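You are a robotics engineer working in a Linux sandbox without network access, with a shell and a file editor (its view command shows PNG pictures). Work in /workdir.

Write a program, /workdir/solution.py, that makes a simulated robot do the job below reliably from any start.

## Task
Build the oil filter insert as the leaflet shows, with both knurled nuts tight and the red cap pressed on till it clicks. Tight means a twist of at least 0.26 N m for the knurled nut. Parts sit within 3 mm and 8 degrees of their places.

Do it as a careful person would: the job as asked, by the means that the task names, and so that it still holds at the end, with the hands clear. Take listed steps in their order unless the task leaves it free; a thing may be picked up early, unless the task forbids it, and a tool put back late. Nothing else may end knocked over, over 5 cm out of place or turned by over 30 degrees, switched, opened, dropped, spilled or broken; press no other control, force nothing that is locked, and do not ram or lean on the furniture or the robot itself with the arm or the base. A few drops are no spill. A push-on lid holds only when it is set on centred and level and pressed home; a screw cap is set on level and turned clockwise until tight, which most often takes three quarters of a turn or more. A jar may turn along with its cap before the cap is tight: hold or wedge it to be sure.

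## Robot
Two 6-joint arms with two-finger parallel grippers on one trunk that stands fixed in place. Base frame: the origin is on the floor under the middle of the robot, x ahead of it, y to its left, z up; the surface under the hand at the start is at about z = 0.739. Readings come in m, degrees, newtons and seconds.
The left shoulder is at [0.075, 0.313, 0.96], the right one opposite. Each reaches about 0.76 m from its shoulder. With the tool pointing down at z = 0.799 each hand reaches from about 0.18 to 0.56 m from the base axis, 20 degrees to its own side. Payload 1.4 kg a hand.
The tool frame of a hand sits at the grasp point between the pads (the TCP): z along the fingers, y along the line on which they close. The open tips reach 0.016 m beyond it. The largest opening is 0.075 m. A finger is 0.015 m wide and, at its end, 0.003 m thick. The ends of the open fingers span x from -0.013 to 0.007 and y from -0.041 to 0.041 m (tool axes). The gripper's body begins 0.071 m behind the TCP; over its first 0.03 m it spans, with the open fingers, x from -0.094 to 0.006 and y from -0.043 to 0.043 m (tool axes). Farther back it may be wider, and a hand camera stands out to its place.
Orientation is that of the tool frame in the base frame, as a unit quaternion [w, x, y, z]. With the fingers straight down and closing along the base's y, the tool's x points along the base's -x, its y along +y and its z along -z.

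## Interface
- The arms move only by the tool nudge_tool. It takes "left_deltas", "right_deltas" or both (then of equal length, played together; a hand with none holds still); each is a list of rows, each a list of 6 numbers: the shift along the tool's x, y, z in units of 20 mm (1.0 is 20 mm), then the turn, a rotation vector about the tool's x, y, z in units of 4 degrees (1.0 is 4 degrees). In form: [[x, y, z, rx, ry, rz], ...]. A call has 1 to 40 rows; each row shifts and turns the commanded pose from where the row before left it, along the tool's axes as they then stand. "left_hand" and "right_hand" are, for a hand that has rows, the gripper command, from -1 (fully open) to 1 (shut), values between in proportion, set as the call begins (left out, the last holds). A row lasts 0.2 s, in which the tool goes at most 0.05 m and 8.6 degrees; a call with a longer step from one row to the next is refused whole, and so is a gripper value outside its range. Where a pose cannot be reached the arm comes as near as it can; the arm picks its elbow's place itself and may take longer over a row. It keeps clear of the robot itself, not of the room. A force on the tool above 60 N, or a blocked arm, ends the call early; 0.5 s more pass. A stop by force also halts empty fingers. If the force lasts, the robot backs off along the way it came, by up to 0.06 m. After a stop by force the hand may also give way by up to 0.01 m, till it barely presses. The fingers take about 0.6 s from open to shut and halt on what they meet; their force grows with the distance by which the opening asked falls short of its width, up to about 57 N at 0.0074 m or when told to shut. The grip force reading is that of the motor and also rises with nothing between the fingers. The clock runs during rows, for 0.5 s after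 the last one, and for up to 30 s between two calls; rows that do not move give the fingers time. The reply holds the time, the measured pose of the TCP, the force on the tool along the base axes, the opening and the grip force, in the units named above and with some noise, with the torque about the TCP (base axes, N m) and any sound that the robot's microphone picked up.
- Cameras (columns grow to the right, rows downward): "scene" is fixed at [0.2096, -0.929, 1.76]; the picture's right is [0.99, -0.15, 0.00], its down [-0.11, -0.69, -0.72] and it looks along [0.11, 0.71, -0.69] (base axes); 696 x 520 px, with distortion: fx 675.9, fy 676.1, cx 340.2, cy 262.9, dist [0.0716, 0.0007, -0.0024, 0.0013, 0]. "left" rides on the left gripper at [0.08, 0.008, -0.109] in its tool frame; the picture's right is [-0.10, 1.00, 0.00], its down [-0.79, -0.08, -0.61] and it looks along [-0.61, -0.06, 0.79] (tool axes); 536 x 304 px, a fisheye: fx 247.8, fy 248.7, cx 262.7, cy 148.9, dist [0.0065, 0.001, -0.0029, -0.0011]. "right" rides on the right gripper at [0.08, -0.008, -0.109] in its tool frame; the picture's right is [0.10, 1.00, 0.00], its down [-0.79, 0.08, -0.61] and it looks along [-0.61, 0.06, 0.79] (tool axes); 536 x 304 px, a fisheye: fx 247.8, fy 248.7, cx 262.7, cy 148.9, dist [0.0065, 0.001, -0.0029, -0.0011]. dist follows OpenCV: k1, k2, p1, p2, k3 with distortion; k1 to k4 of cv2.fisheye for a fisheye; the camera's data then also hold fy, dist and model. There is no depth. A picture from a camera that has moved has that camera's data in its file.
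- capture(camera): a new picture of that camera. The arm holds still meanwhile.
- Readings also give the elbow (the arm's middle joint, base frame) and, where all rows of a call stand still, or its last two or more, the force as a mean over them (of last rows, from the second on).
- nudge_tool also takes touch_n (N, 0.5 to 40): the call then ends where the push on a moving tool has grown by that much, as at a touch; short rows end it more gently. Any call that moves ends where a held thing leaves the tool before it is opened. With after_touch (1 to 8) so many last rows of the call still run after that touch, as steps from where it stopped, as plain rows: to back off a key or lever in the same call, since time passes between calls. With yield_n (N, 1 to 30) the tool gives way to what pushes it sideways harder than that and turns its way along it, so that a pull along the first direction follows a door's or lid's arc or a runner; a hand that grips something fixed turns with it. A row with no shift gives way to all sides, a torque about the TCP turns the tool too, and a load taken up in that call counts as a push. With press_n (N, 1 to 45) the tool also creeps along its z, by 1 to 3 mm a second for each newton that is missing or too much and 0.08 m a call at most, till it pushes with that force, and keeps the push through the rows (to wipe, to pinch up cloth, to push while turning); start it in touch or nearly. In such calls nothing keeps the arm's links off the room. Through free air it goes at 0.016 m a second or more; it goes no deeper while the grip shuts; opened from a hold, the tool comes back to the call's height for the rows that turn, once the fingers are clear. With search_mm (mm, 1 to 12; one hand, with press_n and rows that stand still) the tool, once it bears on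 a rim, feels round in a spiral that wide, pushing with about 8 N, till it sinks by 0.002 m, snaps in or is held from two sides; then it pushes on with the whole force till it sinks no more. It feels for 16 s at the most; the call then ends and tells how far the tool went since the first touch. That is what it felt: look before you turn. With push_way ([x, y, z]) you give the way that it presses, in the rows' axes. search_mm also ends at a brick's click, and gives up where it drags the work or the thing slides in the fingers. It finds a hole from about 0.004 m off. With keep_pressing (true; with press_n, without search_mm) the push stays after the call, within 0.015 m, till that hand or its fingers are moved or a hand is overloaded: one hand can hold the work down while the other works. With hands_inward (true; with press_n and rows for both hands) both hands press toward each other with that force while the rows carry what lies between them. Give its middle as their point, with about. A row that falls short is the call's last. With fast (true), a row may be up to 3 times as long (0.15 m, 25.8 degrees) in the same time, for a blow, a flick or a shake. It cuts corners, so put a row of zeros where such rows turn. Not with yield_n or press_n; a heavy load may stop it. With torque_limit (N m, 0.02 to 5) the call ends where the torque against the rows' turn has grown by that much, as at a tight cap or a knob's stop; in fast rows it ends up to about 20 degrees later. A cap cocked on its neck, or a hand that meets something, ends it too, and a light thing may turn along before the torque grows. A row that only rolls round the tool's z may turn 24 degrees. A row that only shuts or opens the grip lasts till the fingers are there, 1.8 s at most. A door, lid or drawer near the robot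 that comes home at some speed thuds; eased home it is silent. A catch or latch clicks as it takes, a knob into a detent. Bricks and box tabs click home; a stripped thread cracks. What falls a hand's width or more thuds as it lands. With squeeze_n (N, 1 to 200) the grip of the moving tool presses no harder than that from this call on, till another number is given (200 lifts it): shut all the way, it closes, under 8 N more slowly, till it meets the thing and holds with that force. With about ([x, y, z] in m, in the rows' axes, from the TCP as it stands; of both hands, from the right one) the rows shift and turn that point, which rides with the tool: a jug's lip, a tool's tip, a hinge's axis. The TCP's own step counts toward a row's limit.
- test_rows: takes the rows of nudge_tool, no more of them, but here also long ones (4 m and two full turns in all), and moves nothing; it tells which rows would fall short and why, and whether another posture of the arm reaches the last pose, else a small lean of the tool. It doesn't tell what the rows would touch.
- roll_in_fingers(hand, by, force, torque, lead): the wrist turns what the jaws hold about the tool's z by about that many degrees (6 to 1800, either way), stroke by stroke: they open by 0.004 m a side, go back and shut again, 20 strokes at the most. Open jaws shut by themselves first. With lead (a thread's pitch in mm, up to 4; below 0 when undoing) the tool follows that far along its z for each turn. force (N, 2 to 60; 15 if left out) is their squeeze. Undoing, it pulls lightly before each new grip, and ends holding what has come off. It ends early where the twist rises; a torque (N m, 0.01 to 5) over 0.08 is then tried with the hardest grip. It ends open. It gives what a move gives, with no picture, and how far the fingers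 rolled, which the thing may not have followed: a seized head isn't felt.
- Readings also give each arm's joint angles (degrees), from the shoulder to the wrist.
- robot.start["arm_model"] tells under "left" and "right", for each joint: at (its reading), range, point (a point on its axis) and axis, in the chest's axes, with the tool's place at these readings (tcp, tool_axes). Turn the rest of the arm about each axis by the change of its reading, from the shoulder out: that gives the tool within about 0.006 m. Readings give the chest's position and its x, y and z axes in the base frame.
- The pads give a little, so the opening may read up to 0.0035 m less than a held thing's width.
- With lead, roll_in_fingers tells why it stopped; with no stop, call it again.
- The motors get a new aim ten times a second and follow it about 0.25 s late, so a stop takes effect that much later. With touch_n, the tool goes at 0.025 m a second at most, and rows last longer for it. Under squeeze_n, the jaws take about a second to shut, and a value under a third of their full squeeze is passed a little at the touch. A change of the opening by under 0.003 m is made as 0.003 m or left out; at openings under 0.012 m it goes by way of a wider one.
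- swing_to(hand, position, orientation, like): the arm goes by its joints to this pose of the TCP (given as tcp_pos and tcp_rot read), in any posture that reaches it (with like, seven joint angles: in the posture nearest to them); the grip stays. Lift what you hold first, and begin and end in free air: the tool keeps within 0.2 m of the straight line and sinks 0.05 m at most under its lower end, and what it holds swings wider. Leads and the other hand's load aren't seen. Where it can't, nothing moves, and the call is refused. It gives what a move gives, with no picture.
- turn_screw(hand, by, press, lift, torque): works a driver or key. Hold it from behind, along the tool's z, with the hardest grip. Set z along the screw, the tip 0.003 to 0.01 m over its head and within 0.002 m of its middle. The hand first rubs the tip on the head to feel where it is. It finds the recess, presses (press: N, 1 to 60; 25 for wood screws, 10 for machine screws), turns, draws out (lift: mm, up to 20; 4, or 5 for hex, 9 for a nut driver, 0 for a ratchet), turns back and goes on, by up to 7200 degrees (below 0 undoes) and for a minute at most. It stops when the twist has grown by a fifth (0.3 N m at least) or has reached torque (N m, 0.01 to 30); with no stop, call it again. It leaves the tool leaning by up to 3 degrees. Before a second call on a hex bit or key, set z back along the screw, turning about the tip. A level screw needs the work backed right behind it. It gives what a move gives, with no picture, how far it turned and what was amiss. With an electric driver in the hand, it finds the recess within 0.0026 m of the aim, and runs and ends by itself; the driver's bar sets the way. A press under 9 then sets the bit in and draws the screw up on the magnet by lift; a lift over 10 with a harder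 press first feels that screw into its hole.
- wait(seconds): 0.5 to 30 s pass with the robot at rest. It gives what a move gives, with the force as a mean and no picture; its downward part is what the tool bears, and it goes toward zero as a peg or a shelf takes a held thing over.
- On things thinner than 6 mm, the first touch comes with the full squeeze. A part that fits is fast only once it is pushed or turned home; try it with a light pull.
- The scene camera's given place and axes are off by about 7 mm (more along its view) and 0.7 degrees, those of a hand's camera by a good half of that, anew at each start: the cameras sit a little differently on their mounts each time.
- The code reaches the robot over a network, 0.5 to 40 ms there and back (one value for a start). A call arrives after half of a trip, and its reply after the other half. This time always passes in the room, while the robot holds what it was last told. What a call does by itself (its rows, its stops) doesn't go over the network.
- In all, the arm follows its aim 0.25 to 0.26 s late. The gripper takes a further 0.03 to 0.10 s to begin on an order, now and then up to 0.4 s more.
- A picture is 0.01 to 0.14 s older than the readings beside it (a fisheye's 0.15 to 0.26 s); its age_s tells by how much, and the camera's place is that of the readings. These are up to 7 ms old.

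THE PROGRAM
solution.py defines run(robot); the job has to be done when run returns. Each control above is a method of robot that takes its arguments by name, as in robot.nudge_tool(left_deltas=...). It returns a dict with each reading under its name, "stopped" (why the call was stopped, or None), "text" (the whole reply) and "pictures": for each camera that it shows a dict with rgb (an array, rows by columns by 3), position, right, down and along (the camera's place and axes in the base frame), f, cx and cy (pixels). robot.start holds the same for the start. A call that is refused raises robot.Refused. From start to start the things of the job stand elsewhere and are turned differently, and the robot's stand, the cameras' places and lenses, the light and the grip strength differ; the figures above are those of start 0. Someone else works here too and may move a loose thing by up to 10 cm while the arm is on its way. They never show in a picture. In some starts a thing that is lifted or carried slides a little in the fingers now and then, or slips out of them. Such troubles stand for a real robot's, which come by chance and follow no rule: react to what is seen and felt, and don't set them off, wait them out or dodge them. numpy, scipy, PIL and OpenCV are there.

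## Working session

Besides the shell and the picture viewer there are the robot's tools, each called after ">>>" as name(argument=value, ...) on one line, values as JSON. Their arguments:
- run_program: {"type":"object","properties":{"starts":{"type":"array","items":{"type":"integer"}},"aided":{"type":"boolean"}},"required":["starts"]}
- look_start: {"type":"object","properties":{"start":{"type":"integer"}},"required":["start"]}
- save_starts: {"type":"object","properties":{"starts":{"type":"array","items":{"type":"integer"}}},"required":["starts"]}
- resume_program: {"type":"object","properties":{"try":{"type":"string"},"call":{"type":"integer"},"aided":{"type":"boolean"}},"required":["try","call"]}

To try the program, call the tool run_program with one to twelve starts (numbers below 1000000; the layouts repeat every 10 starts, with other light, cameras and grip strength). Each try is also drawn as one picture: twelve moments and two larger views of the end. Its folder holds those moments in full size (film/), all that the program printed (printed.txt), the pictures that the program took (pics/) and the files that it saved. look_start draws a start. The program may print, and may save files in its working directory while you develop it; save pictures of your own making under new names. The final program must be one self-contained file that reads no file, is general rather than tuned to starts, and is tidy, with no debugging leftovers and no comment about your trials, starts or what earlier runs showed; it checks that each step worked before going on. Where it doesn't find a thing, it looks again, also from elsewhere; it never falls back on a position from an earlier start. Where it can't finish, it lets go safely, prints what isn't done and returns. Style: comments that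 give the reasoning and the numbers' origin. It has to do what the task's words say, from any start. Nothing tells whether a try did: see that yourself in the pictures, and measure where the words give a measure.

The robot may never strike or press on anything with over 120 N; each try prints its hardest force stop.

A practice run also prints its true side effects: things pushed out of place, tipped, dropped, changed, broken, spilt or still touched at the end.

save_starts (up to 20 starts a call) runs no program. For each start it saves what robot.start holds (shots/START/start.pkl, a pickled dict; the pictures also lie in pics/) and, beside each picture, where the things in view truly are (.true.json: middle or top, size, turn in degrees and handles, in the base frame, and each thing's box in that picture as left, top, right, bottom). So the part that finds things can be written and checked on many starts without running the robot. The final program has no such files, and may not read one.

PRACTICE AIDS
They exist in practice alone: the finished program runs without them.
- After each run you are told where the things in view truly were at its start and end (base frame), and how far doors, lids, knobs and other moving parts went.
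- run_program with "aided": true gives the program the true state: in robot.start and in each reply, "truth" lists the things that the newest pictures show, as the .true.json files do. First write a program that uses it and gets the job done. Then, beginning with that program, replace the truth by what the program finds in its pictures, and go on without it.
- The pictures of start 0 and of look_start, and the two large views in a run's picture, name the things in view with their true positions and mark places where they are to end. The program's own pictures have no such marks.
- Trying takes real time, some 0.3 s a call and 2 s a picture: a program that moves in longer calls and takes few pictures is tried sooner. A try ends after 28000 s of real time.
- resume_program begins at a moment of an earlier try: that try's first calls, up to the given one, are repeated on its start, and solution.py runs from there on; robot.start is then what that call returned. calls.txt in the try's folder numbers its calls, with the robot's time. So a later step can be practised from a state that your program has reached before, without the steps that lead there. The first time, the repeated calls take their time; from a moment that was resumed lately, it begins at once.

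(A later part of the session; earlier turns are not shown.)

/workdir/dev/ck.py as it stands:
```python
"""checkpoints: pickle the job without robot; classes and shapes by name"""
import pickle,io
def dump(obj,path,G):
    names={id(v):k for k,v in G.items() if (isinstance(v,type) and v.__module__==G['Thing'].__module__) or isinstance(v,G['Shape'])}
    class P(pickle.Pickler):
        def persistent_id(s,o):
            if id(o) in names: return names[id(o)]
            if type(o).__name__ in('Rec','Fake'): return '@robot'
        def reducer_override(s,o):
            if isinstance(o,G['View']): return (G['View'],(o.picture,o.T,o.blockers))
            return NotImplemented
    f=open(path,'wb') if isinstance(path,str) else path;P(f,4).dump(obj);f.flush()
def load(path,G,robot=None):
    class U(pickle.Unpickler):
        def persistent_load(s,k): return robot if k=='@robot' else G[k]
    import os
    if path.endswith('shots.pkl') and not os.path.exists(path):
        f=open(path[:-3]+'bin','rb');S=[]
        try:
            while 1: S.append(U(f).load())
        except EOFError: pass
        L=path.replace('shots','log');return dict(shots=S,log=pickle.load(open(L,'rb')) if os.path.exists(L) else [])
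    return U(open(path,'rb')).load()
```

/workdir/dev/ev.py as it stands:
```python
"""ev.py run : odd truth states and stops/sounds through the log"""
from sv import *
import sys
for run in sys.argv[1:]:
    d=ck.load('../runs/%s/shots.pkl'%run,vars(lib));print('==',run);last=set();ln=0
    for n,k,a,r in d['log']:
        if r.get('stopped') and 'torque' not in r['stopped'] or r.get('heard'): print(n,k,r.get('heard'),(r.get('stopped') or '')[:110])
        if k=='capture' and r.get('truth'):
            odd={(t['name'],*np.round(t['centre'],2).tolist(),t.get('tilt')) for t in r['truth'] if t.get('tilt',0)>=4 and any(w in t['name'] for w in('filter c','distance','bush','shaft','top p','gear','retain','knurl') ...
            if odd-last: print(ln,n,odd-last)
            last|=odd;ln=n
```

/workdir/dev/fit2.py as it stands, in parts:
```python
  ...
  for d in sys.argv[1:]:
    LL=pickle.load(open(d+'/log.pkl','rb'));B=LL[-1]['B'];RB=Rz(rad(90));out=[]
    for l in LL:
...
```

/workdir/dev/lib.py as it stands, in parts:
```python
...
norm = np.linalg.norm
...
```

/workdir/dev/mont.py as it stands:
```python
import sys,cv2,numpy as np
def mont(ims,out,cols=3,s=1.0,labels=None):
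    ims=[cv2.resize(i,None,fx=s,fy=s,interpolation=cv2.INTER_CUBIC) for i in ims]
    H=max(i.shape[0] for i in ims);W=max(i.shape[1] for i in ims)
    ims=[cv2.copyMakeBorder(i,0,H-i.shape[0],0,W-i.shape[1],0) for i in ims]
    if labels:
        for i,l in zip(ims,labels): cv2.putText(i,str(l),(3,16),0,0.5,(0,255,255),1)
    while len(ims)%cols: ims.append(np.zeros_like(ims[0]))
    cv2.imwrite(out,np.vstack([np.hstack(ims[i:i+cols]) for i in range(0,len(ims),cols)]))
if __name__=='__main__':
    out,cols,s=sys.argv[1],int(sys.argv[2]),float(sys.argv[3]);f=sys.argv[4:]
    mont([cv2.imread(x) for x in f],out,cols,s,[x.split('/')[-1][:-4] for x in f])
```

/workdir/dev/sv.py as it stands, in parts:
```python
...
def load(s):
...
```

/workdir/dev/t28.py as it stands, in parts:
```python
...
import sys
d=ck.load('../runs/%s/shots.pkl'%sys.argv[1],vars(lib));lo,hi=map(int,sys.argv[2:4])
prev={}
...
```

>>> run_program(starts=[30,31,32,33,34,35,36,37,38,39], aided=true)

```text
start 30: the program ran to its end; ended at 1809 s after 856 calls; force stops 0; side effects: cf gear is still touched; picture: runs/033_start30/film.png
truly, at the start (base frame, m): filter candle middle [0.41, 0.287, 0.811], turned -86.0 degrees; filter candle middle [0.465, 0.291, 0.811], turned -86.0 degrees; filter candle middle [0.414, 0.231, 0.811], turned -86.0 degrees; filter candle middle [0.47, 0.235, 0.811], turned -86.0 degrees; filter candle middle [0.38, -0.123, 0.811], turned -89.0 degrees; filter candle middle [0.436, -0.122, 0.811], turned -89.0 degrees; filter candle middle [0.381, -0.179, 0.811], turned -89.0 degrees; filter candle middle [0.437, -0.178, 0.811], turned -89.0 degrees; distance tube middle [0.312, 0.464, 0.821], turned -84.0 degrees; distance tube middle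 [0.324, 0.348, 0.821], turned -84.0 degrees; bronze bush middle [0.312, 0.239, 0.754], turned -147.0 degrees; drive shaft middle [0.318, 0.406, 0.826], turned -84.0 degrees; top plate middle [0.48, -0.3, 0.75], turned -93.0 degrees; gear wheel middle [0.312, 0.013, 0.746], turned 176.0 degrees; retaining cap middle [0.409, 0.397, 0.747], turned -70.0 degrees; knurled nut middle [0.315, -0.076, 0.747], turned -8.0 degrees
truly, at the end (base frame, m): filter candle middle [0.506, 0.102, 0.827], turned -120.0 degrees; filter candle middle [0.436, 0.097, 0.827], turned -68.0 degrees; filter candle middle [0.529, 0.074, 0.827], turned -101.0 degrees; filter candle middle [0.532, 0.037, 0.827], turned -40.0 degrees; filter candle middle [0.513, 0.006, 0.827], turned -81.0 degrees; filter candle middle [0.418, 0.029, 0.827], turned -26.0 degrees; filter candle middle [0.415, 0.066, 0.827], turned -52.0 degrees; distance tube middle [0.479, -0.009, 0.829], turned -140.0 degrees; distance tube middle [0.47, 0.111, 0.829], turned -101.0 degrees; bronze bush middle [0.474, 0.051, 0.777], turned -150.0 degrees; drive shaft middle [0.474, 0.051, 0.846], turned 119.0 degrees; top plate middle [0.473, 0.052, 0.891], turned -86.0 degrees; gear wheel middle [0.306, 0.019, 0.775], turned 113.0 degrees; retaining cap middle [0.409, 0.397, 0.747], turned -70.0 degrees; knurled nut middle [0.469, 0.111, 0.894], turned 19.0 degrees; knurled nut middle [0.478, -0.009, 0.894], turned 157.0 degrees
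Looking again, since the gear does not sit right in the fingers.
Looking again, since the gear does not sit right in the fingers.
Looking again, since the gear does not sit right in the fingers.
Looking again, since the gear does not sit right in the fingers.
Looking again, since the gear does not sit right in the fingers.
Looking again, since the gear does not sit right in the fingers.
Looking again, since the gear does not sit right in the fingers.
Looking again, since the gear does not sit right in the fingers.
Looking again, since the gear does not sit right in the fingers.
Looking again, since the gear does not sit right in the fingers.
Looking again, since the gear does not sit right in the fingers.
Looking again, since the gear does not sit right in the fingers.
Looking again, since the gear does not sit right in the fingers.
Looking again, since the gear does not sit right in the fingers.
Looking again, since the gear does not sit right in the fingers.
Looking again, since the gear does not sit right in the fingers.
Giving up: too many attempts at the gear.
The hands are not clear: the gear does not sit right in the fingers.
Not done: gear, cap.

start 31: the program ran to its end; ended at 3326 s after 1632 calls; force stops 0; side effects: none; picture: runs/033_start31/film.png
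truly, at the start (base frame, m): filter candle middle [0.487, 0.209, 0.806], turned -94.0 degrees; filter candle middle [0.543, 0.205, 0.806], turned -94.0 degrees; filter candle middle [0.484, 0.153, 0.806], turned -94.0 degrees; filter candle middle [0.54, 0.149, 0.806], turned -94.0 degrees; filter candle middle [0.498, -0.122, 0.806], turned -103.0 degrees; filter candle middle [0.552, -0.135, 0.806], turned -103.0 degrees; filter candle middle [0.485, -0.177, 0.806], turned -103.0 degrees; filter candle middle [0.54, -0.19, 0.806], turned -103.0 degrees; distance tube middle [0.491, 0.444, 0.816], turned -116.0 degrees; distance tube middle [0.439, 0.34, 0.816], turned -116.0 degrees; bronze bush middle [0.631, 0.158, 0.749], turned -132.0 degrees; drive shaft middle [0.465, 0.392, 0.82], turned -116.0 degrees; top plate middle [0.524, -0.329, 0.745], turned -96.0 degrees; gear wheel middle [0.376, -0.211, 0.741], turned -92.0 degrees; retaining cap middle [0.686, 0.289, 0.742], turned 158.0 degrees; knurled nut middle [0.408, 0.106, 0.742], turned -160.0 degrees
truly, at the end (base frame, m): filter candle middle [0.555, 0.051, 0.822], turned -74.0 degrees; filter candle middle [0.531, 0.022, 0.822], turned -118.0 degrees; filter candle middle [0.528, -0.015, 0.822], turned -104.0 degrees; filter candle middle [0.625, 0.046, 0.822], turned -99.0 degrees; filter candle middle [0.619, -0.051, 0.822], turned -94.0 degrees; filter candle middle [0.548, -0.046, 0.822], turned -124.0 degrees; filter candle middle [0.645, 0.014, 0.822], turned -89.0 degrees; filter candle middle [0.643, -0.022, 0.822], turned -79.0 degrees; distance tube middle [0.583, -0.061, 0.824], turned -159.0 degrees; distance tube middle [0.591, 0.06, 0.824], turned 178.0 degrees; bronze bush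 middle [0.587, -0.001, 0.772], turned -116.0 degrees; drive shaft middle [0.587, 0.0, 0.84], turned 176.0 degrees; top plate middle [0.586, 0.0, 0.885], turned -94.0 degrees; gear wheel middle [0.587, -0.001, 0.904], turned -94.0 degrees; retaining cap middle [0.587, 0.0, 0.92], turned 144.0 degrees; knurled nut middle [0.583, -0.06, 0.888], turned 164.0 degrees
Looking again, since the nut does not get tight.
Looking again, since the cap did not click.
Looking again, since the cap did not click.
Looking again, since the left arm was stopped in row 6 (left hand): the arm was blocked (hand on something outside); the commanded pose is now the measured one.
Looking again, since the left arm fell short.
Looking again, since the left arm was stopped in row 6 (left hand): the arm was blocked (hand on something outside); the commanded pose is now the measured one.
Looking again, since the left arm fell short.
Looking again, since the cap did not click.
Looking again, since the cap did not click.
Looking again, since the cap did not click.
Giving up: too many attempts at the cap.
Not done: cap (set on, but not fast).

start 32: the program ran to its end; ended at 2086 s after 958 calls; force stops 0; side effects: none; picture: runs/033_start32/film.png
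truly, at the start (base frame, m): filter candle middle [0.449, 0.291, 0.804], turned -92.0 degrees; filter candle middle [0.505, 0.288, 0.804], turned -92.0 degrees; filter candle middle [0.447, 0.235, 0.804], turned -92.0 degrees; filter candle middle [0.503, 0.232, 0.804], turned -92.0 degrees; filter candle middle [0.492, -0.105, 0.804], turned -83.0 degrees; filter candle middle [0.548, -0.098, 0.804], turned -83.0 degrees; filter candle middle [0.5, -0.161, 0.804], turned -83.0 degrees; filter candle middle [0.555, -0.154, 0.804], turned -83.0 degrees; distance tube middle [0.525, 0.481, 0.815], turned -101.0 degrees; distance tube middle [0.504, 0.367, 0.815], turned -101.0 degrees; bronze bush middle [0.426, 0.449, 0.747], turned -129.0 degrees; drive shaft middle [0.514, 0.424, 0.819], turned -101.0 degrees; top plate middle [0.529, -0.278, 0.744], turned -88.0 degrees; gear wheel middle [0.393, -0.076, 0.74], turned 79.0 degrees; retaining cap middle [0.583, 0.219, 0.74], turned 79.0 degrees; knurled nut middle [0.527, -0.04, 0.741], turned 82.0 degrees
truly, at the end (base frame, m): filter candle middle [0.526, 0.116, 0.82], turned -83.0 degrees; filter candle middle [0.529, 0.018, 0.82], turned -118.0 degrees; filter candle middle [0.507, 0.048, 0.82], turned -133.0 degrees; filter candle middle [0.597, 0.117, 0.82], turned -98.0 degrees; filter candle middle [0.619, 0.088, 0.82], turned -78.0 degrees; filter candle middle [0.621, 0.051, 0.82], turned -68.0 degrees; filter candle middle [0.505, 0.085, 0.82], turned -59.0 degrees; filter candle middle [0.599, 0.021, 0.82], turned -69.0 degrees; distance tube middle [0.564, 0.008, 0.823], turned -143.0 degrees; distance tube middle [0.562, 0.127, 0.823], turned -168.0 degrees; bronze bush middle [0.563, 0.068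, 0.77], turned 155.0 degrees; drive shaft middle [0.563, 0.068, 0.839], turned 178.0 degrees; top plate middle [0.563, 0.068, 0.884], turned -89.0 degrees; gear wheel middle [0.563, 0.068, 0.903], turned 91.0 degrees; retaining cap middle [0.563, 0.068, 0.918], turned 64.0 degrees; knurled nut middle [0.565, 0.008, 0.887], turned -4.0 degrees
The oil filter insert is built.

start 33: the program ran to its end; ended at 1962 s after 918 calls; force stops 0; side effects: none; picture: runs/033_start33/film.png
truly, at the start (base frame, m): filter candle middle [0.373, 0.377, 0.802], turned -79.0 degrees; filter candle middle [0.428, 0.388, 0.802], turned -79.0 degrees; filter candle middle [0.384, 0.322, 0.802], turned -79.0 degrees; filter candle middle [0.439, 0.333, 0.802], turned -79.0 degrees; filter candle middle [0.471, -0.008, 0.802], turned -88.0 degrees; filter candle middle [0.527, -0.006, 0.802], turned -88.0 degrees; filter candle middle [0.474, -0.064, 0.802], turned -88.0 degrees; filter candle middle [0.53, -0.062, 0.802], turned -88.0 degrees; distance tube middle [0.377, 0.578, 0.813], turned -94.0 degrees; distance tube middle [0.368, 0.463, 0.813], turned -94.0 degrees; bronze bush middle [0.527, 0.344, 0.745], turned 39.0 degrees; drive shaft middle [0.372, 0.52, 0.817], turned -94.0 degrees; top plate middle [0.593, -0.191, 0.742], turned 13.0 degrees; gear wheel middle [0.355, -0.099, 0.738], turned -98.0 degrees; retaining cap middle [0.247, 0.508, 0.738], turned -43.0 degrees; knurled nut middle [0.426, -0.25, 0.739], turned -118.0 degrees
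truly, at the end (base frame, m): filter candle middle [0.502, 0.193, 0.818], turned -131.0 degrees; filter candle middle [0.528, 0.128, 0.818], turned -146.0 degrees; filter candle middle [0.508, 0.096, 0.818], turned -101.0 degrees; filter candle middle [0.526, 0.165, 0.818], turned -100.0 degrees; filter candle middle [0.431, 0.188, 0.818], turned -56.0 degrees; filter candle middle [0.414, 0.12, 0.818], turned -122.0 degrees; filter candle middle [0.438, 0.092, 0.818], turned -81.0 degrees; filter candle middle [0.412, 0.157, 0.818], turned -61.0 degrees; top plate middle [0.47, 0.142, 0.882], turned 94.0 degrees; gear wheel middle [0.471, 0.143, 0.9], turned -106.0 degrees; retaining cap middle [0.47, 0.143, 0.916], turned -139.0 degrees; knurled nut middle [0.474, 0.082, 0.885], turned -84.0 degrees; knurled nut middle [0.466, 0.202, 0.885], turned 68.0 degrees; shaft holder middle [0.372, 0.52, 0.759], turned -94.0 degrees; red hydraulic hose middle [0.393, -0.364, 0.736]; hose plug middle [0.487, -0.454, 0.74], turned -49.0 degrees
The oil filter insert is built.

start 34: the program ran to its end; ended at 2635 s after 1222 calls; force stops 1, the hardest at 60 N; side effects: none; picture: runs/033_start34/film.png
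truly, at the start (base frame, m): filter candle middle [0.325, 0.239, 0.807], turned -107.0 degrees; filter candle middle [0.378, 0.223, 0.807], turned -107.0 degrees; filter candle middle [0.308, 0.186, 0.807], turned -107.0 degrees; filter candle middle [0.362, 0.169, 0.807], turned -107.0 degrees; filter candle middle [0.452, -0.162, 0.807], turned -92.0 degrees; filter candle middle [0.508, -0.164, 0.807], turned -92.0 degrees; filter candle middle [0.45, -0.218, 0.807], turned -92.0 degrees; filter candle middle [0.506, -0.22, 0.807], turned -92.0 degrees; distance tube middle [0.415, 0.426, 0.818], turned -75.0 degrees; distance tube middle [0.444, 0.314, 0.818], turned -75.0 degrees; bronze bush middle [0.561, 0.118, 0.75], turned -82.0 degrees; drive shaft middle [0.43, 0.37, 0.822], turned -75.0 degrees; top plate middle [0.439, -0.354, 0.747], turned -99.0 degrees; gear wheel middle [0.305, -0.095, 0.743], turned -133.0 degrees; retaining cap middle [0.326, 0.014, 0.743], turned -164.0 degrees; knurled nut middle [0.303, -0.349, 0.744], turned 39.0 degrees
truly, at the end (base frame, m): filter candle middle [0.325, 0.239, 0.807], turned -107.0 degrees; filter candle middle [0.378, 0.223, 0.807], turned -107.0 degrees; filter candle middle [0.308, 0.186, 0.807], turned -107.0 degrees; filter candle middle [0.362, 0.169, 0.807], turned -107.0 degrees; filter candle middle [0.452, -0.162, 0.807], turned -92.0 degrees; filter candle middle [0.508, -0.164, 0.807], turned -92.0 degrees; filter candle middle [0.45, -0.218, 0.807], turned -92.0 degrees; filter candle middle [0.506, -0.22, 0.807], turned -92.0 degrees; distance tube middle [0.416, 0.426, 0.818], turned -76.0 degrees; distance tube middle [0.445, 0.314, 0.818], turned -76.0 degrees; bronze bush middle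 [0.454, 0.036, 0.79], turned 172.0 degrees; drive shaft middle [0.296, 0.352, 0.746], turned 106.0 degrees; top plate middle [0.439, -0.354, 0.747], turned -99.0 degrees; gear wheel middle [0.305, -0.095, 0.743], turned -133.0 degrees; retaining cap middle [0.326, 0.014, 0.743], turned -164.0 degrees; knurled nut middle [0.303, -0.349, 0.744], turned 39.0 degrees
Looking again, since the left arm was stopped in row 4 (left hand): the force on the tool passed its limit at 60 N (the readings are from after the stop); the commanded pose is now the measured one.
Looking again, since the shaft does not sit right in the fingers.
Looking again, since the shaft does not sit right in the fingers.
Looking again, since the shaft does not sit right in the fingers.
Looking again, since the shaft does not sit right in the fingers.
Looking again, since the shaft is not where it should be.
Looking again, since no loose bush is to be seen.
Looking again, since no loose bush is to be seen.
Looking again, since no loose bush is to be seen.
Looking again, since no loose bush is to be seen.
Looking again, since no loose bush is to be seen.
Looking again, since no loose bush is to be seen.
Looking again, since no loose bush is to be seen.
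Looking again, since no loose bush is to be seen.
Giving up: too many attempts at the bush.
Not done: bush, shaft, candle, candle, candle, candle, candle, candle, candle, candle, tube, tube, top plate, nut, nut, gear, cap.

start 35: the program ran to its end; ended at 3163 s after 1490 calls; force stops 1, the hardest at 90 N; side effects: none; picture: runs/033_start35/film.png
truly, at the start (base frame, m): filter candle middle [0.449, 0.222, 0.809], turned -86.0 degrees; filter candle middle [0.504, 0.227, 0.809], turned -86.0 degrees; filter candle middle [0.453, 0.167, 0.809], turned -86.0 degrees; filter candle middle [0.509, 0.171, 0.809], turned -86.0 degrees; filter candle middle [0.376, -0.137, 0.809], turned -101.0 degrees; filter candle middle [0.431, -0.148, 0.809], turned -101.0 degrees; filter candle middle [0.365, -0.192, 0.809], turned -101.0 degrees; filter candle middle [0.42, -0.203, 0.809], turned -101.0 degrees; distance tube middle [0.472, 0.423, 0.819], turned -123.0 degrees; distance tube middle [0.408, 0.326, 0.819], turned -123.0 degrees; bronze bush middle [0.608, 0.251, 0.752], turned -173.0 degrees; drive shaft middle [0.44, 0.374, 0.823], turned -123.0 degrees; top plate middle [0.529, -0.34, 0.748], turned 98.0 degrees; gear wheel middle [0.367, 0.057, 0.744], turned 125.0 degrees; retaining cap middle [0.385, 0.173, 0.745], turned -123.0 degrees; knurled nut middle [0.578, 0.191, 0.745], turned 106.0 degrees
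truly, at the end (base frame, m): filter candle middle [0.598, 0.032, 0.825], turned -166.0 degrees; filter candle middle [0.578, 0.063, 0.825], turned -113.0 degrees; filter candle middle [0.596, -0.006, 0.825], turned -83.0 degrees; filter candle middle [0.477, 0.237, 0.772], turned 25.0 degrees; filter candle middle [0.502, -0.029, 0.825], turned -118.0 degrees; filter candle middle [0.482, 0.002, 0.825], turned -109.0 degrees; filter candle middle [0.572, -0.034, 0.825], turned -46.0 degrees; filter candle middle [0.435, 0.076, 0.748], turned -7.0 degrees; distance tube middle [0.537, -0.043, 0.827], turned 180.0 degrees; distance tube middle [0.544, 0.077, 0.827], turned -178.0 degrees; bronze bush middle [0.546, 0.046, 0.792], turned -172.0 degrees; drive shaft middle [0.386, 0.017, 0.747], turned -27.0 degrees; top plate middle [0.377, 0.138, 0.75], turned -124.0 degrees; gear wheel middle [0.364, 0.058, 0.744], turned 124.0 degrees; knurled nut middle [0.578, 0.191, 0.745], turned 106.0 degrees; knurled nut middle [0.514, -0.193, 0.745], turned 22.0 degrees
Looking again, since the top plate slipped out of the fingers.
Looking again, since no loose bush is to be seen.
Looking again, since no loose bush is to be seen.
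Looking again, since no loose bush is to be seen.
Looking again, since no loose bush is to be seen.
Looking again, since no loose bush is to be seen.
Looking again, since no loose bush is to be seen.
Looking again, since no loose bush is to be seen.
Looking again, since no loose bush is to be seen.
Giving up: too many attempts at the bush.
Not done: bush, shaft, candle, candle, top plate, nut, nut, gear, cap.

start 36: the program ran to its end; ended at 2730 s after 1258 calls; force stops 0; side effects: cf shaft on the floor; picture: runs/033_start36/film.png
truly, at the start (base frame, m): filter candle middle [0.467, 0.229, 0.809], turned -103.0 degrees; filter candle middle [0.521, 0.217, 0.809], turned -103.0 degrees; filter candle middle [0.454, 0.174, 0.809], turned -103.0 degrees; filter candle middle [0.509, 0.162, 0.809], turned -103.0 degrees; filter candle middle [0.424, -0.158, 0.809], turned -87.0 degrees; filter candle middle [0.48, -0.155, 0.809], turned -87.0 degrees; filter candle middle [0.427, -0.214, 0.809], turned -87.0 degrees; filter candle middle [0.483, -0.211, 0.809], turned -87.0 degrees; distance tube middle [0.567, 0.418, 0.82], turned -94.0 degrees; distance tube middle [0.559, 0.302, 0.82], turned -94.0 degrees; bronze bush middle [0.383, 0.063, 0.752], turned -48.0 degrees; drive shaft middle [0.563, 0.36, 0.824], turned -94.0 degrees; top plate middle [0.616, -0.349, 0.748], turned 3.0 degrees; gear wheel middle [0.385, -0.041, 0.744], turned -11.0 degrees; retaining cap middle [0.467, 0.347, 0.745], turned -15.0 degrees; knurled nut middle [0.456, 0.099, 0.745], turned 171.0 degrees
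truly, at the end (base frame, m): filter candle middle [0.536, 0.038, 0.825], turned -96.0 degrees; filter candle middle [0.628, 0.005, 0.825], turned -127.0 degrees; filter candle middle [0.608, 0.034, 0.825], turned -106.0 degrees; filter candle middle [0.514, -0.029, 0.825], turned -97.0 degrees; filter candle middle [0.514, 0.008, 0.825], turned -61.0 degrees; filter candle middle [0.627, -0.033, 0.825], turned -65.0 degrees; filter candle middle [0.533, -0.059, 0.825], turned -103.0 degrees; filter candle middle [0.604, -0.062, 0.825], turned -73.0 degrees; distance tube middle [0.573, 0.048, 0.828], turned -174.0 degrees; distance tube middle [0.562, 0.271, 0.82], turned -100.0 degrees; bronze bush middle [0.499, 0.117, 0.753], turned 108.0 degrees; top plate middle [0.616, -0.349, 0.748], turned 3.0 degrees; gear wheel middle [0.385, -0.041, 0.744], turned -11.0 degrees; knurled nut middle [0.456, 0.099, 0.745], turned 171.0 degrees; knurled nut middle [0.561, -0.175, 0.745], turned -88.0 degrees; red hydraulic hose middle [0.412, -0.435, 0.743]
Looking again, since the tube is not where it should be.
Looking again, since no loose bush is to be seen.
Looking again, since no loose bush is to be seen.
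Looking again, since no loose bush is to be seen.
Looking again, since no loose bush is to be seen.
Looking again, since no loose bush is to be seen.
Looking again, since no loose bush is to be seen.
Looking again, since no loose bush is to be seen.
Looking again, since no loose bush is to be seen.
Giving up: too many attempts at the bush.
Not done: bush, shaft, tube, top plate, nut, nut, gear, cap.

start 37: the program ran to its end; ended at 3409 s after 1636 calls; force stops 1, the hardest at 60 N; side effects: none; picture: runs/033_start37/film.png
truly, at the start (base frame, m): filter candle middle [0.372, 0.3, 0.815], turned -92.0 degrees; filter candle middle [0.428, 0.298, 0.815], turned -92.0 degrees; filter candle middle [0.37, 0.244, 0.815], turned -92.0 degrees; filter candle middle [0.426, 0.242, 0.815], turned -92.0 degrees; filter candle middle [0.489, -0.063, 0.815], turned -73.0 degrees; filter candle middle [0.543, -0.047, 0.815], turned -73.0 degrees; filter candle middle [0.506, -0.117, 0.815], turned -73.0 degrees; filter candle middle [0.56, -0.1, 0.815], turned -73.0 degrees; distance tube middle [0.535, 0.511, 0.825], turned -84.0 degrees; distance tube middle [0.547, 0.396, 0.825], turned -84.0 degrees; bronze bush middle [0.33, 0.011, 0.758], turned 0.0 degrees; drive shaft middle [0.541, 0.454, 0.83], turned -84.0 degrees; top plate middle [0.496, -0.264, 0.754], turned 108.0 degrees; gear wheel middle [0.347, -0.24, 0.75], turned 151.0 degrees; retaining cap middle [0.577, 0.26, 0.751], turned 59.0 degrees; knurled nut middle [0.427, -0.043, 0.751], turned 101.0 degrees
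truly, at the end (base frame, m): filter candle middle [0.579, 0.118, 0.831], turned -128.0 degrees; filter candle middle [0.493, 0.041, 0.831], turned -114.0 degrees; filter candle middle [0.553, 0.146, 0.831], turned -104.0 degrees; filter candle middle [0.483, 0.138, 0.831], turned -59.0 degrees; filter candle middle [0.583, 0.081, 0.831], turned -49.0 degrees; filter candle middle [0.469, 0.068, 0.831], turned -104.0 degrees; filter candle middle [0.564, 0.049, 0.831], turned -64.0 degrees; filter candle middle [0.464, 0.105, 0.831], turned -49.0 degrees; distance tube middle [0.529, 0.034, 0.833], turned -114.0 degrees; distance tube middle [0.518, 0.153, 0.833], turned -89.0 degrees; bronze bush middle [0.523, 0.093, 0.781], turned 79.0 degrees; drive shaft middle [0.524, 0.094, 0.859], turned -90.0 degrees; top plate middle [0.524, 0.094, 0.895], turned 96.0 degrees; gear wheel middle [0.524, 0.094, 0.922], turned 180.0 degrees; retaining cap middle [0.525, 0.094, 0.937], turned 37.0 degrees; knurled nut middle [0.53, 0.034, 0.898], turned 94.0 degrees
Looking again, since the left arm was stopped in row 5 (left hand): the force on the tool passed its limit at 60 N (the readings are from after the stop); the commanded pose is now the measured one.
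Looking again, since the gear is not where it should be.
Looking again, since the gear is not where it should be.
Looking again, since no loose gear is to be seen.
Looking again, since no loose gear is to be seen.
Looking again, since no loose gear is to be seen.
Looking again, since no loose gear is to be seen.
Looking again, since no loose gear is to be seen.
Looking again, since no loose gear is to be seen.
Giving up: too many attempts at the gear.
Not done: gear, cap.

start 38: the program ran to its end; ended at 1976 s after 932 calls; force stops 0; side effects: none; picture: runs/033_start38/film.png
truly, at the start (base frame, m): filter candle middle [0.413, 0.223, 0.81], turned -73.0 degrees; filter candle middle [0.467, 0.239, 0.81], turned -73.0 degrees; filter candle middle [0.429, 0.169, 0.81], turned -73.0 degrees; filter candle middle [0.483, 0.185, 0.81], turned -73.0 degrees; filter candle middle [0.418, -0.133, 0.81], turned -87.0 degrees; filter candle middle [0.474, -0.13, 0.81], turned -87.0 degrees; filter candle middle [0.421, -0.189, 0.81], turned -87.0 degrees; filter candle middle [0.477, -0.186, 0.81], turned -87.0 degrees; distance tube middle [0.525, 0.437, 0.821], turned -58.0 degrees; distance tube middle [0.587, 0.339, 0.821], turned -58.0 degrees; bronze bush middle [0.427, 0.379, 0.753], turned 179.0 degrees; drive shaft middle [0.556, 0.388, 0.825], turned -58.0 degrees; top plate middle [0.53, -0.344, 0.749], turned -73.0 degrees; gear wheel middle [0.339, -0.216, 0.745], turned 96.0 degrees; retaining cap middle [0.321, 0.046, 0.746], turned 51.0 degrees; knurled nut middle [0.345, -0.008, 0.746], turned 63.0 degrees
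truly, at the end (base frame, m): filter candle middle [0.452, -0.014, 0.826], turned -117.0 degrees; filter candle middle [0.547, 0.048, 0.826], turned -93.0 degrees; filter candle middle [0.454, 0.023, 0.826], turned -152.0 degrees; filter candle middle [0.477, 0.052, 0.826], turned -57.0 degrees; filter candle middle [0.568, 0.017, 0.826], turned -87.0 degrees; filter candle middle [0.566, -0.019, 0.826], turned -49.0 degrees; filter candle middle [0.472, -0.045, 0.826], turned -108.0 degrees; filter candle middle [0.543, -0.048, 0.826], turned -73.0 degrees; distance tube middle [0.514, 0.062, 0.829], turned -133.0 degrees; distance tube middle [0.507, -0.058, 0.829], turned -88.0 degrees; bronze bush middle [0.51, 0.001, 0.776], turned 134.0 degrees; top plate middle [0.509, 0.002, 0.89], turned -93.0 degrees; gear wheel middle [0.51, 0.001, 0.908], turned 87.0 degrees; retaining cap middle [0.509, 0.001, 0.923], turned 60.0 degrees; knurled nut middle [0.513, 0.062, 0.893], turned 63.0 degrees; knurled nut middle [0.507, -0.058, 0.893], turned 172.0 degrees
The oil filter insert is built.

start 39: the program ran to its end; ended at 2196 s after 1006 calls; force stops 0; side effects: none; picture: runs/033_start39/film.png
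truly, at the start (base frame, m): filter candle middle [0.502, 0.186, 0.812], turned -86.0 degrees; filter candle middle [0.558, 0.19, 0.812], turned -86.0 degrees; filter candle middle [0.506, 0.13, 0.812], turned -86.0 degrees; filter candle middle [0.562, 0.134, 0.812], turned -86.0 degrees; filter candle middle [0.382, -0.18, 0.812], turned -78.0 degrees; filter candle middle [0.437, -0.168, 0.812], turned -78.0 degrees; filter candle middle [0.394, -0.235, 0.812], turned -78.0 degrees; filter candle middle [0.448, -0.223, 0.812], turned -78.0 degrees; distance tube middle [0.493, 0.395, 0.823], turned -54.0 degrees; distance tube middle [0.561, 0.302, 0.823], turned -54.0 degrees; bronze bush middle [0.394, 0.274, 0.755], turned -54.0 degrees; drive shaft middle [0.527, 0.348, 0.827], turned -54.0 degrees; top plate middle [0.648, -0.341, 0.751], turned -169.0 degrees; gear wheel middle [0.503, -0.373, 0.747], turned -107.0 degrees; retaining cap middle [0.446, -0.061, 0.748], turned -177.0 degrees; knurled nut middle [0.482, 0.067, 0.748], turned -161.0 degrees
truly, at the end (base frame, m): filter candle middle [0.502, 0.186, 0.812], turned -86.0 degrees; filter candle middle [0.558, 0.19, 0.812], turned -86.0 degrees; filter candle middle [0.506, 0.13, 0.812], turned -86.0 degrees; filter candle middle [0.562, 0.134, 0.812], turned -86.0 degrees; filter candle middle [0.382, -0.18, 0.812], turned -78.0 degrees; filter candle middle [0.437, -0.168, 0.812], turned -78.0 degrees; filter candle middle [0.394, -0.235, 0.812], turned -78.0 degrees; filter candle middle [0.448, -0.223, 0.812], turned -78.0 degrees; distance tube middle [0.493, 0.395, 0.823], turned -54.0 degrees; distance tube middle [0.561, 0.302, 0.823], turned -54.0 degrees; bronze bush middle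 [0.591, -0.04, 0.796], turned -31.0 degrees; drive shaft middle [0.669, 0.162, 0.75], turned -149.0 degrees; top plate middle [0.648, -0.341, 0.751], turned -169.0 degrees; gear wheel middle [0.503, -0.373, 0.747], turned -107.0 degrees; retaining cap middle [0.446, -0.061, 0.748], turned -177.0 degrees; knurled nut middle [0.482, 0.067, 0.748], turned -161.0 degrees
Looking again, since the shaft is not where it should be.
Looking again, since no loose bush is to be seen.
Looking again, since no loose bush is to be seen.
Looking again, since no loose bush is to be seen.
Looking again, since no loose bush is to be seen.
Looking again, since no loose bush is to be seen.
Looking again, since no loose bush is to be seen.
Looking again, since no loose bush is to be seen.
Looking again, since no loose bush is to be seen.
Giving up: too many attempts at the bush.
Not done: bush, shaft, candle, candle, candle, candle, candle, candle, candle, candle, tube, tube, top plate, nut, nut, gear, cap.
```

```bash
cd /workdir; for s in 34 35 36 37 39; do echo "== $s"; grep -E "^[0-9]+ (bush|shaft)|TROUBLE" runs/033_start$s/log.txt | head -4 | cut -c1-700; done; for s in 30 31 32 33 38; do echo "== $s"; grep -E "^[0-9]+ (shaft)" runs/033_start$s/log.txt | cut -c1-500; done; cd dev; python ev.py 033_start3{4,5,6,7,9} | cut -c1-250
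```

```text
== 34
109 bush l 20/23  seen -0.8,0.5,-0.1 77 at -0.9,0.7,-1.8 grip -0.1,-0.5,-1.0 74 B grip -0.5,-0.0,0.6 80 B hover -0.8,-0.7,19.0 end -0.1,-0.3,0.0 askew 0.21 seen -0.4,0.0,-0.5 84
138 shaft l 25/92  seen 0.6,-0.1,-0.3 74 at -0.4,-0.4,-0.4 grip -0.1,-0.4,-1.2 77 B grip -0.1,-0.1,0.1 76 B hover -0.6,0.3,29.4 end 0.6,-0.0,0.0 askew 0.70 TROUBLE 163 the left arm was stopped in row 4 (left hand): the force on the tool passed its limit at 60 N (the readings are from after the stop); the commanded pose is now the measured one
 grip 25.8,-1.7,25.9 46 B TROUBLE 166 the shaft does not sit right in the fingers
 grip 27.4,-1.5,22.0 46 B TROUBLE 169 the shaft does not sit right in the fingers
== 35
109 bush l 20/23  seen 0.9,0.7,0.2 74 at -0.6,-0.7,-0.4 grip 1.5,-0.5,-1.2 67  grip -0.3,0.0,3.9 80 B hover -0.9,0.5,18.0 caught -0.8,0.2,17.3 end 1.8,-2.5,22.8 grip -0.5,-0.0,0.6 78  hover -1.1,0.3,19.1 caught 1.3,-1.0,17.3 end 2.5,-1.5,23.0 grip -0.2,0.0,0.0 72  hover -0.2,-0.5,20.0 caught -0.0,-0.4,18.0 end -1.2,-0.3,19.6 grip 0.1,-0.1,-0.2 71  hover -0.5,-0.7,21.6 caught 1.1,0.1,17.6 end 2.9,-1.7,21.4 grip 0.2,0.1,-0.2 77  hover -0.7,0.4,18.3 caught 0.6,-0.4,17.1 end 2.5,-1.9,21.4 grip -0.1,-0.0,0.0 80  hover 0.4,0.7,19.4 caught -0.3,0.3,17.4 end 2.4,-0.9,19.0 grip 0.1,-0.0,-0.1 82  hover -0.7,0.5,17.6 caught 1.5,-1.0,17.0 end 1.8,-1.6,18.8 grip -0.2,0.1,-0.0 79  hover -0.1,-0.2,20.1 cau
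259 shaft l 25/92  seen -0.7,0.1,0.0 81 at -0.2,-0.4,-0.7 grip -0.2,-0.0,-1.0 79  grip -0.0,-0.1,-0.1 76 B hover -1.3,0.6,27.4 end 0.1,-0.9,0.3 askew 0.20 seen 0.3,-0.7,-0.3 76
664 top p r 40/15  seen 0.2,0.5,-0.0 93 at -0.9,0.4,-1.0 grip -0.3,0.3,0.3 91  grip -0.0,-0.0,-0.0 90  grip -0.0,-0.0,-0.0 91  hover 0.0,-0.5,36.9 caught 5.0,0.8,34.0 TROUBLE 687 the top plate slipped out of the fingers
 TROUBLE 789 no loose bush is to be seen
== 36
109 bush r 30/23  seen -0.6,-0.1,0.6 76 at -1.1,-1.0,-0.6 grip 0.4,0.2,-0.8 75 B grip -0.0,-0.1,-0.2 79 B hover -0.2,-0.6,17.2 end 0.8,-0.1,0.1 askew 0.46 seen -0.2,-0.6,0.4 88
137 shaft l 45/70  seen 0.7,-0.6,-1.0 82 at 1.7,-0.2,-0.1 grip 0.1,-0.9,-1.3 78  grip 0.2,0.0,-0.3 79 B hover 0.0,0.2,28.2 end 0.0,-0.9,0.1 askew 0.45 askew 0.25 askew 0.17 seen -0.8,-1.0,0.4 88
455 tube l 55/94  seen 3.2,-8.2,-0.3 9 TROUBLE 458 the tube is not where it should be
 TROUBLE 557 no loose bush is to be seen
== 37
109 bush l 15/23  seen -0.4,0.7,0.6 65 at -1.3,0.3,0.2 grip -0.6,-0.2,-0.4 74 B grip -0.0,-0.0,0.1 79 B hover -1.4,1.3,17.5 end 0.5,-0.5,-0.2 askew 0.08 seen 0.4,-0.4,-0.4 88
137 shaft l 25/92  seen -0.1,-0.9,-0.2 79 at -0.8,-0.5,0.1 grip 0.0,-0.3,-0.4 78 B grip -0.0,-0.0,-0.1 72 B hover 0.2,0.0,28.7 end 1.1,-0.2,-0.4 askew 0.19 seen 1.0,-0.3,-0.5 81
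868 press left 25 seen 0.7,-0.6,0.2 91 3 0.8,0.2,0.7  [0.5,0.1 88] TROUBLE 880 the left arm was stopped in row 5 (left hand): the force on the tool passed its limit at 60 N (the readings are from after the stop); the commanded pose is now the measured one
929 gear l 25/8  seen 0.2,4.5,0.1 48 TROUBLE 933 the gear is not where it should be
== 39
109 bush l 35/23  seen -0.3,0.5,0.9 81 at -1.0,0.5,0.4 grip -0.1,-0.3,-0.3 78 B grip 0.1,-0.0,-0.2 89 B hover -0.9,-0.2,17.4 end -0.2,0.0,0.3 askew 0.22 seen -0.6,1.0,0.3 87
137 shaft l 40/92  seen 0.6,0.3,-1.0 78 at 0.4,-0.1,0.2 grip 0.2,-0.3,-0.8 82  grip 0.1,-0.0,0.1 81  grip 0.1,-0.1,-0.2 87 B hover 1.9,0.8,27.6 caught 0.9,-0.6,4.1 caught 1.4,-0.5,3.9 caught 1.7,-0.6,4.1 end 1.0,-0.6,5.2 grip 3.3,-0.3,0.2 77 B hover -0.6,0.3,28.6 caught 9.4,-8.4,14.8 caught 8.7,-6.2,14.3 caught 5.7,-6.0,5.3 end 1.6,1.2,-0.1 askew 2.71 askew 1.82 askew 0.31 askew 0.17 seen -2.2,1.2,-0.2 35 TROUBLE 206 the shaft is not where it should be
 TROUBLE 305 no loose bush is to be seen
 TROUBLE 405 no loose bush is to be seen
== 30
137 shaft l 25/92  seen -0.1,-0.7,0.2 85 at -0.2,-0.4,0.8 grip -0.4,-0.2,-0.5 83  grip -0.0,0.0,-0.0 73 B hover 1.0,0.5,29.0 end 0.2,0.2,0.6 askew 0.19 seen -0.7,0.6,0.1 81
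== 31
138 shaft l 40/92  seen 0.6,0.2,-0.2 83 at -0.7,-0.5,-0.0 grip 0.1,-0.3,-1.0 90  grip 0.1,-0.0,-0.0 88  grip -0.3,-0.2,0.5 80 B hover 1.6,-0.4,29.5 end 1.2,-0.2,0.1 askew 0.05 seen 1.3,-0.3,-0.6 84
== 32
137 shaft l 30/92  seen -0.5,-0.1,-0.1 80 at 0.3,0.3,1.0 grip 0.2,-0.3,-0.7 76  grip -0.1,0.1,-0.2 71 B hover -0.1,1.2,27.4 caught 1.9,-0.9,3.5 end 2.5,-1.4,0.7 askew 0.06 seen -0.2,0.6,0.1 75
== 33
137 shaft l 25/92  seen 0.5,0.4,0.1 80 at 0.0,0.3,-0.0 grip -0.2,-0.5,-0.3 79  grip -0.1,0.0,0.1 72 B hover 1.5,-0.3,29.9 end 1.2,-1.0,0.1 askew 3.21 askew 0.97 askew 0.41 askew 0.06 seen 1.0,0.3,-0.0 79
== 38
137 shaft l 25/92  seen -1.1,-0.2,-0.2 82 at 1.9,0.7,0.3 grip -0.1,-0.8,0.4 76  grip -0.1,-0.0,0.3 76  grip -0.0,-0.0,0.1 65 B hover 0.7,0.1,27.6 end 0.5,-1.0,0.3 askew 0.44 askew 0.10 seen 0.2,-1.1,-0.6 80
== 033_start34
163 nudge_tool None stopped in row 4 (left hand): the force on the tool passed its limit at 60 N (the readings are from after the 
152 166 {('drive shaft', 0.39, 0.37, 0.87, 13)}
172 175 {('drive shaft', 0.4, 0.37, 0.87, 12)}
268 291 {('drive shaft', 0.39, 0.37, 0.89, 6)}
291 313 {('drive shaft', 0.4, 0.37, 0.88, 7)}
313 336 {('drive shaft', 0.4, 0.37, 0.89, 7)}
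336 359 {('drive shaft', 0.4, 0.37, 0.89, 8)}
381 404 {('drive shaft', 0.4, 0.36, 0.89, 7)}
407 422 {('drive shaft', 0.3, 0.35, 0.75, 92)}
== 033_start35
233 246 {('bronze bush', 0.53, 0.02, 0.82, 6)}
687 nudge_tool None stopped in row 2 (right hand): the force on the tool passed its limit at 90 N (the readings are from after the
681 693 {('drive shaft', 0.39, 0.02, 0.75, 92), ('filter candle', 0.44, 0.08, 0.75, 90), ('filter candle', 0.48, 0.24, 0.77, 90), ('bronze bush', 0.55, 0.05, 0.79, 68), ('top plate', 0.38, 0.14, 0.75, 173)}
== 033_start36
222 nudge_tool thud 
210 224 {('drive shaft', -0.63, 0.24, 0.01, 92), ('bronze bush', 0.5, 0.12, 0.75, 68)}
224 228 {('drive shaft', -0.74, 0.16, 0.01, 92)}
== 033_start37
880 nudge_tool snap stopped in row 5 (left hand): the force on the tool passed its limit at 60 N (the readings are from after the 
== 033_start39
177 206 {('bronze bush', 0.59, -0.04, 0.8, 68), ('drive shaft', 0.67, 0.16, 0.75, 92)}
```

```bash
cd /workdir/dev && cat t28.py; cat > t48.py <<'E'
"""yaw history of bush and shaft in the base"""
import pickle,glob,sys,numpy as np
from sv import *
for d in sorted(sum([glob.glob('../runs/%s*'%r) for r in sys.argv[1:]],[])):
    try: L=pickle.load(open(d+'/log.pkl','rb')) if os.path.exists(d+'/log.pkl') else ck.load(d+'/shots.pkl',vars(lib))['log']
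    except Exception as e: continue
    out=[];last=None
    for n,k,a,r in L:
        if k!='capture' or not r.get('truth'): continue
        T={t['name']:t for t in r['truth']};b,s=T.get('bronze bush'),T.get('drive shaft')
        if b and s and norm(np.subtract(b['centre'],s['centre'])[:2])<.004 and s['centre'][2]-b['centre'][2]<.085:
            cur=(round(b['yaw']),round(s['yaw']))
            if last is None or max(abs(cur[0]-last[0]),abs(cur[1]-last[1]))>1: out.append('%d:%d/%d%s'%(n,*cur,'t%d'%s['tilt'] if s.get('tilt') else ''));last=cur
    print(d[8:],len(out),*out[:12],'...' if len(out)>12 else '',*out[12:][-2:])
E
python t48.py 022 032 033
```

```text
from sv import *
import sys
d=ck.load('../runs/%s/shots.pkl'%sys.argv[1],vars(lib));lo,hi=map(int,sys.argv[2:4])
prev={}
for n,k,a,r in d['log']:
    if k=='capture': continue
    for h in('left','right'):
        q=np.delete(r[h+'_joint angles'],2);p=np.array(r[h+'_tcp_pos'])*1e3
        if lo<=n<=hi and h+'_deltas' in a:
            rows=np.array(a[h+'_deltas']);w,*x=r[h+'_tcp_rot'];R=Rotation.from_quat([*x,w]).as_matrix()
            print(n,h[0],len(rows),'cmd',(R@rows[:,:3].sum(0)*20).round(1),'got',(p-prev[h][0]).round(1),'dq',(q-prev[h][1]).round(1),'F',r[h+'_ft_force'],'w %.1f'%(r[h+'_width']*1e3),r['stopped'] or '')
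        prev[h]=p,q
print(prev)
022_start10 5 162:126/165 761:144/137t1 870:112/110 910:112/106 943:111/93 
022_start11 3 209:-107/173 977:-35/-170 1071:-144/83 
022_start12 1 164:-135/176 
022_start13 2 163:-5/-176 217:12/173 
022_start14 1 163:-92/-94 
022_start15 2 164:168/177 564:0/153t2 
022_start16 1 164:-74/-92 
022_start17 1 164:30/-84 
022_start18 1 162:133/-93 
032_start0 1 168:-161/-175 
032_start28 1 181:138/-91 
033_start30 2 166:-157/-176 808:-150/119 
033_start31 1 171:-116/176 
033_start32 1 168:155/178 
033_start33 3 169:22/-144 820:147/-23 832:74/74 
033_start34 0 
033_start35 1 287:164/177 
033_start36 1 168:-74/-92 
033_start37 3 166:29/-84 842:60/-85 883:79/-90t1 
033_start38 1 170:134/-93 
033_start39 0 
```

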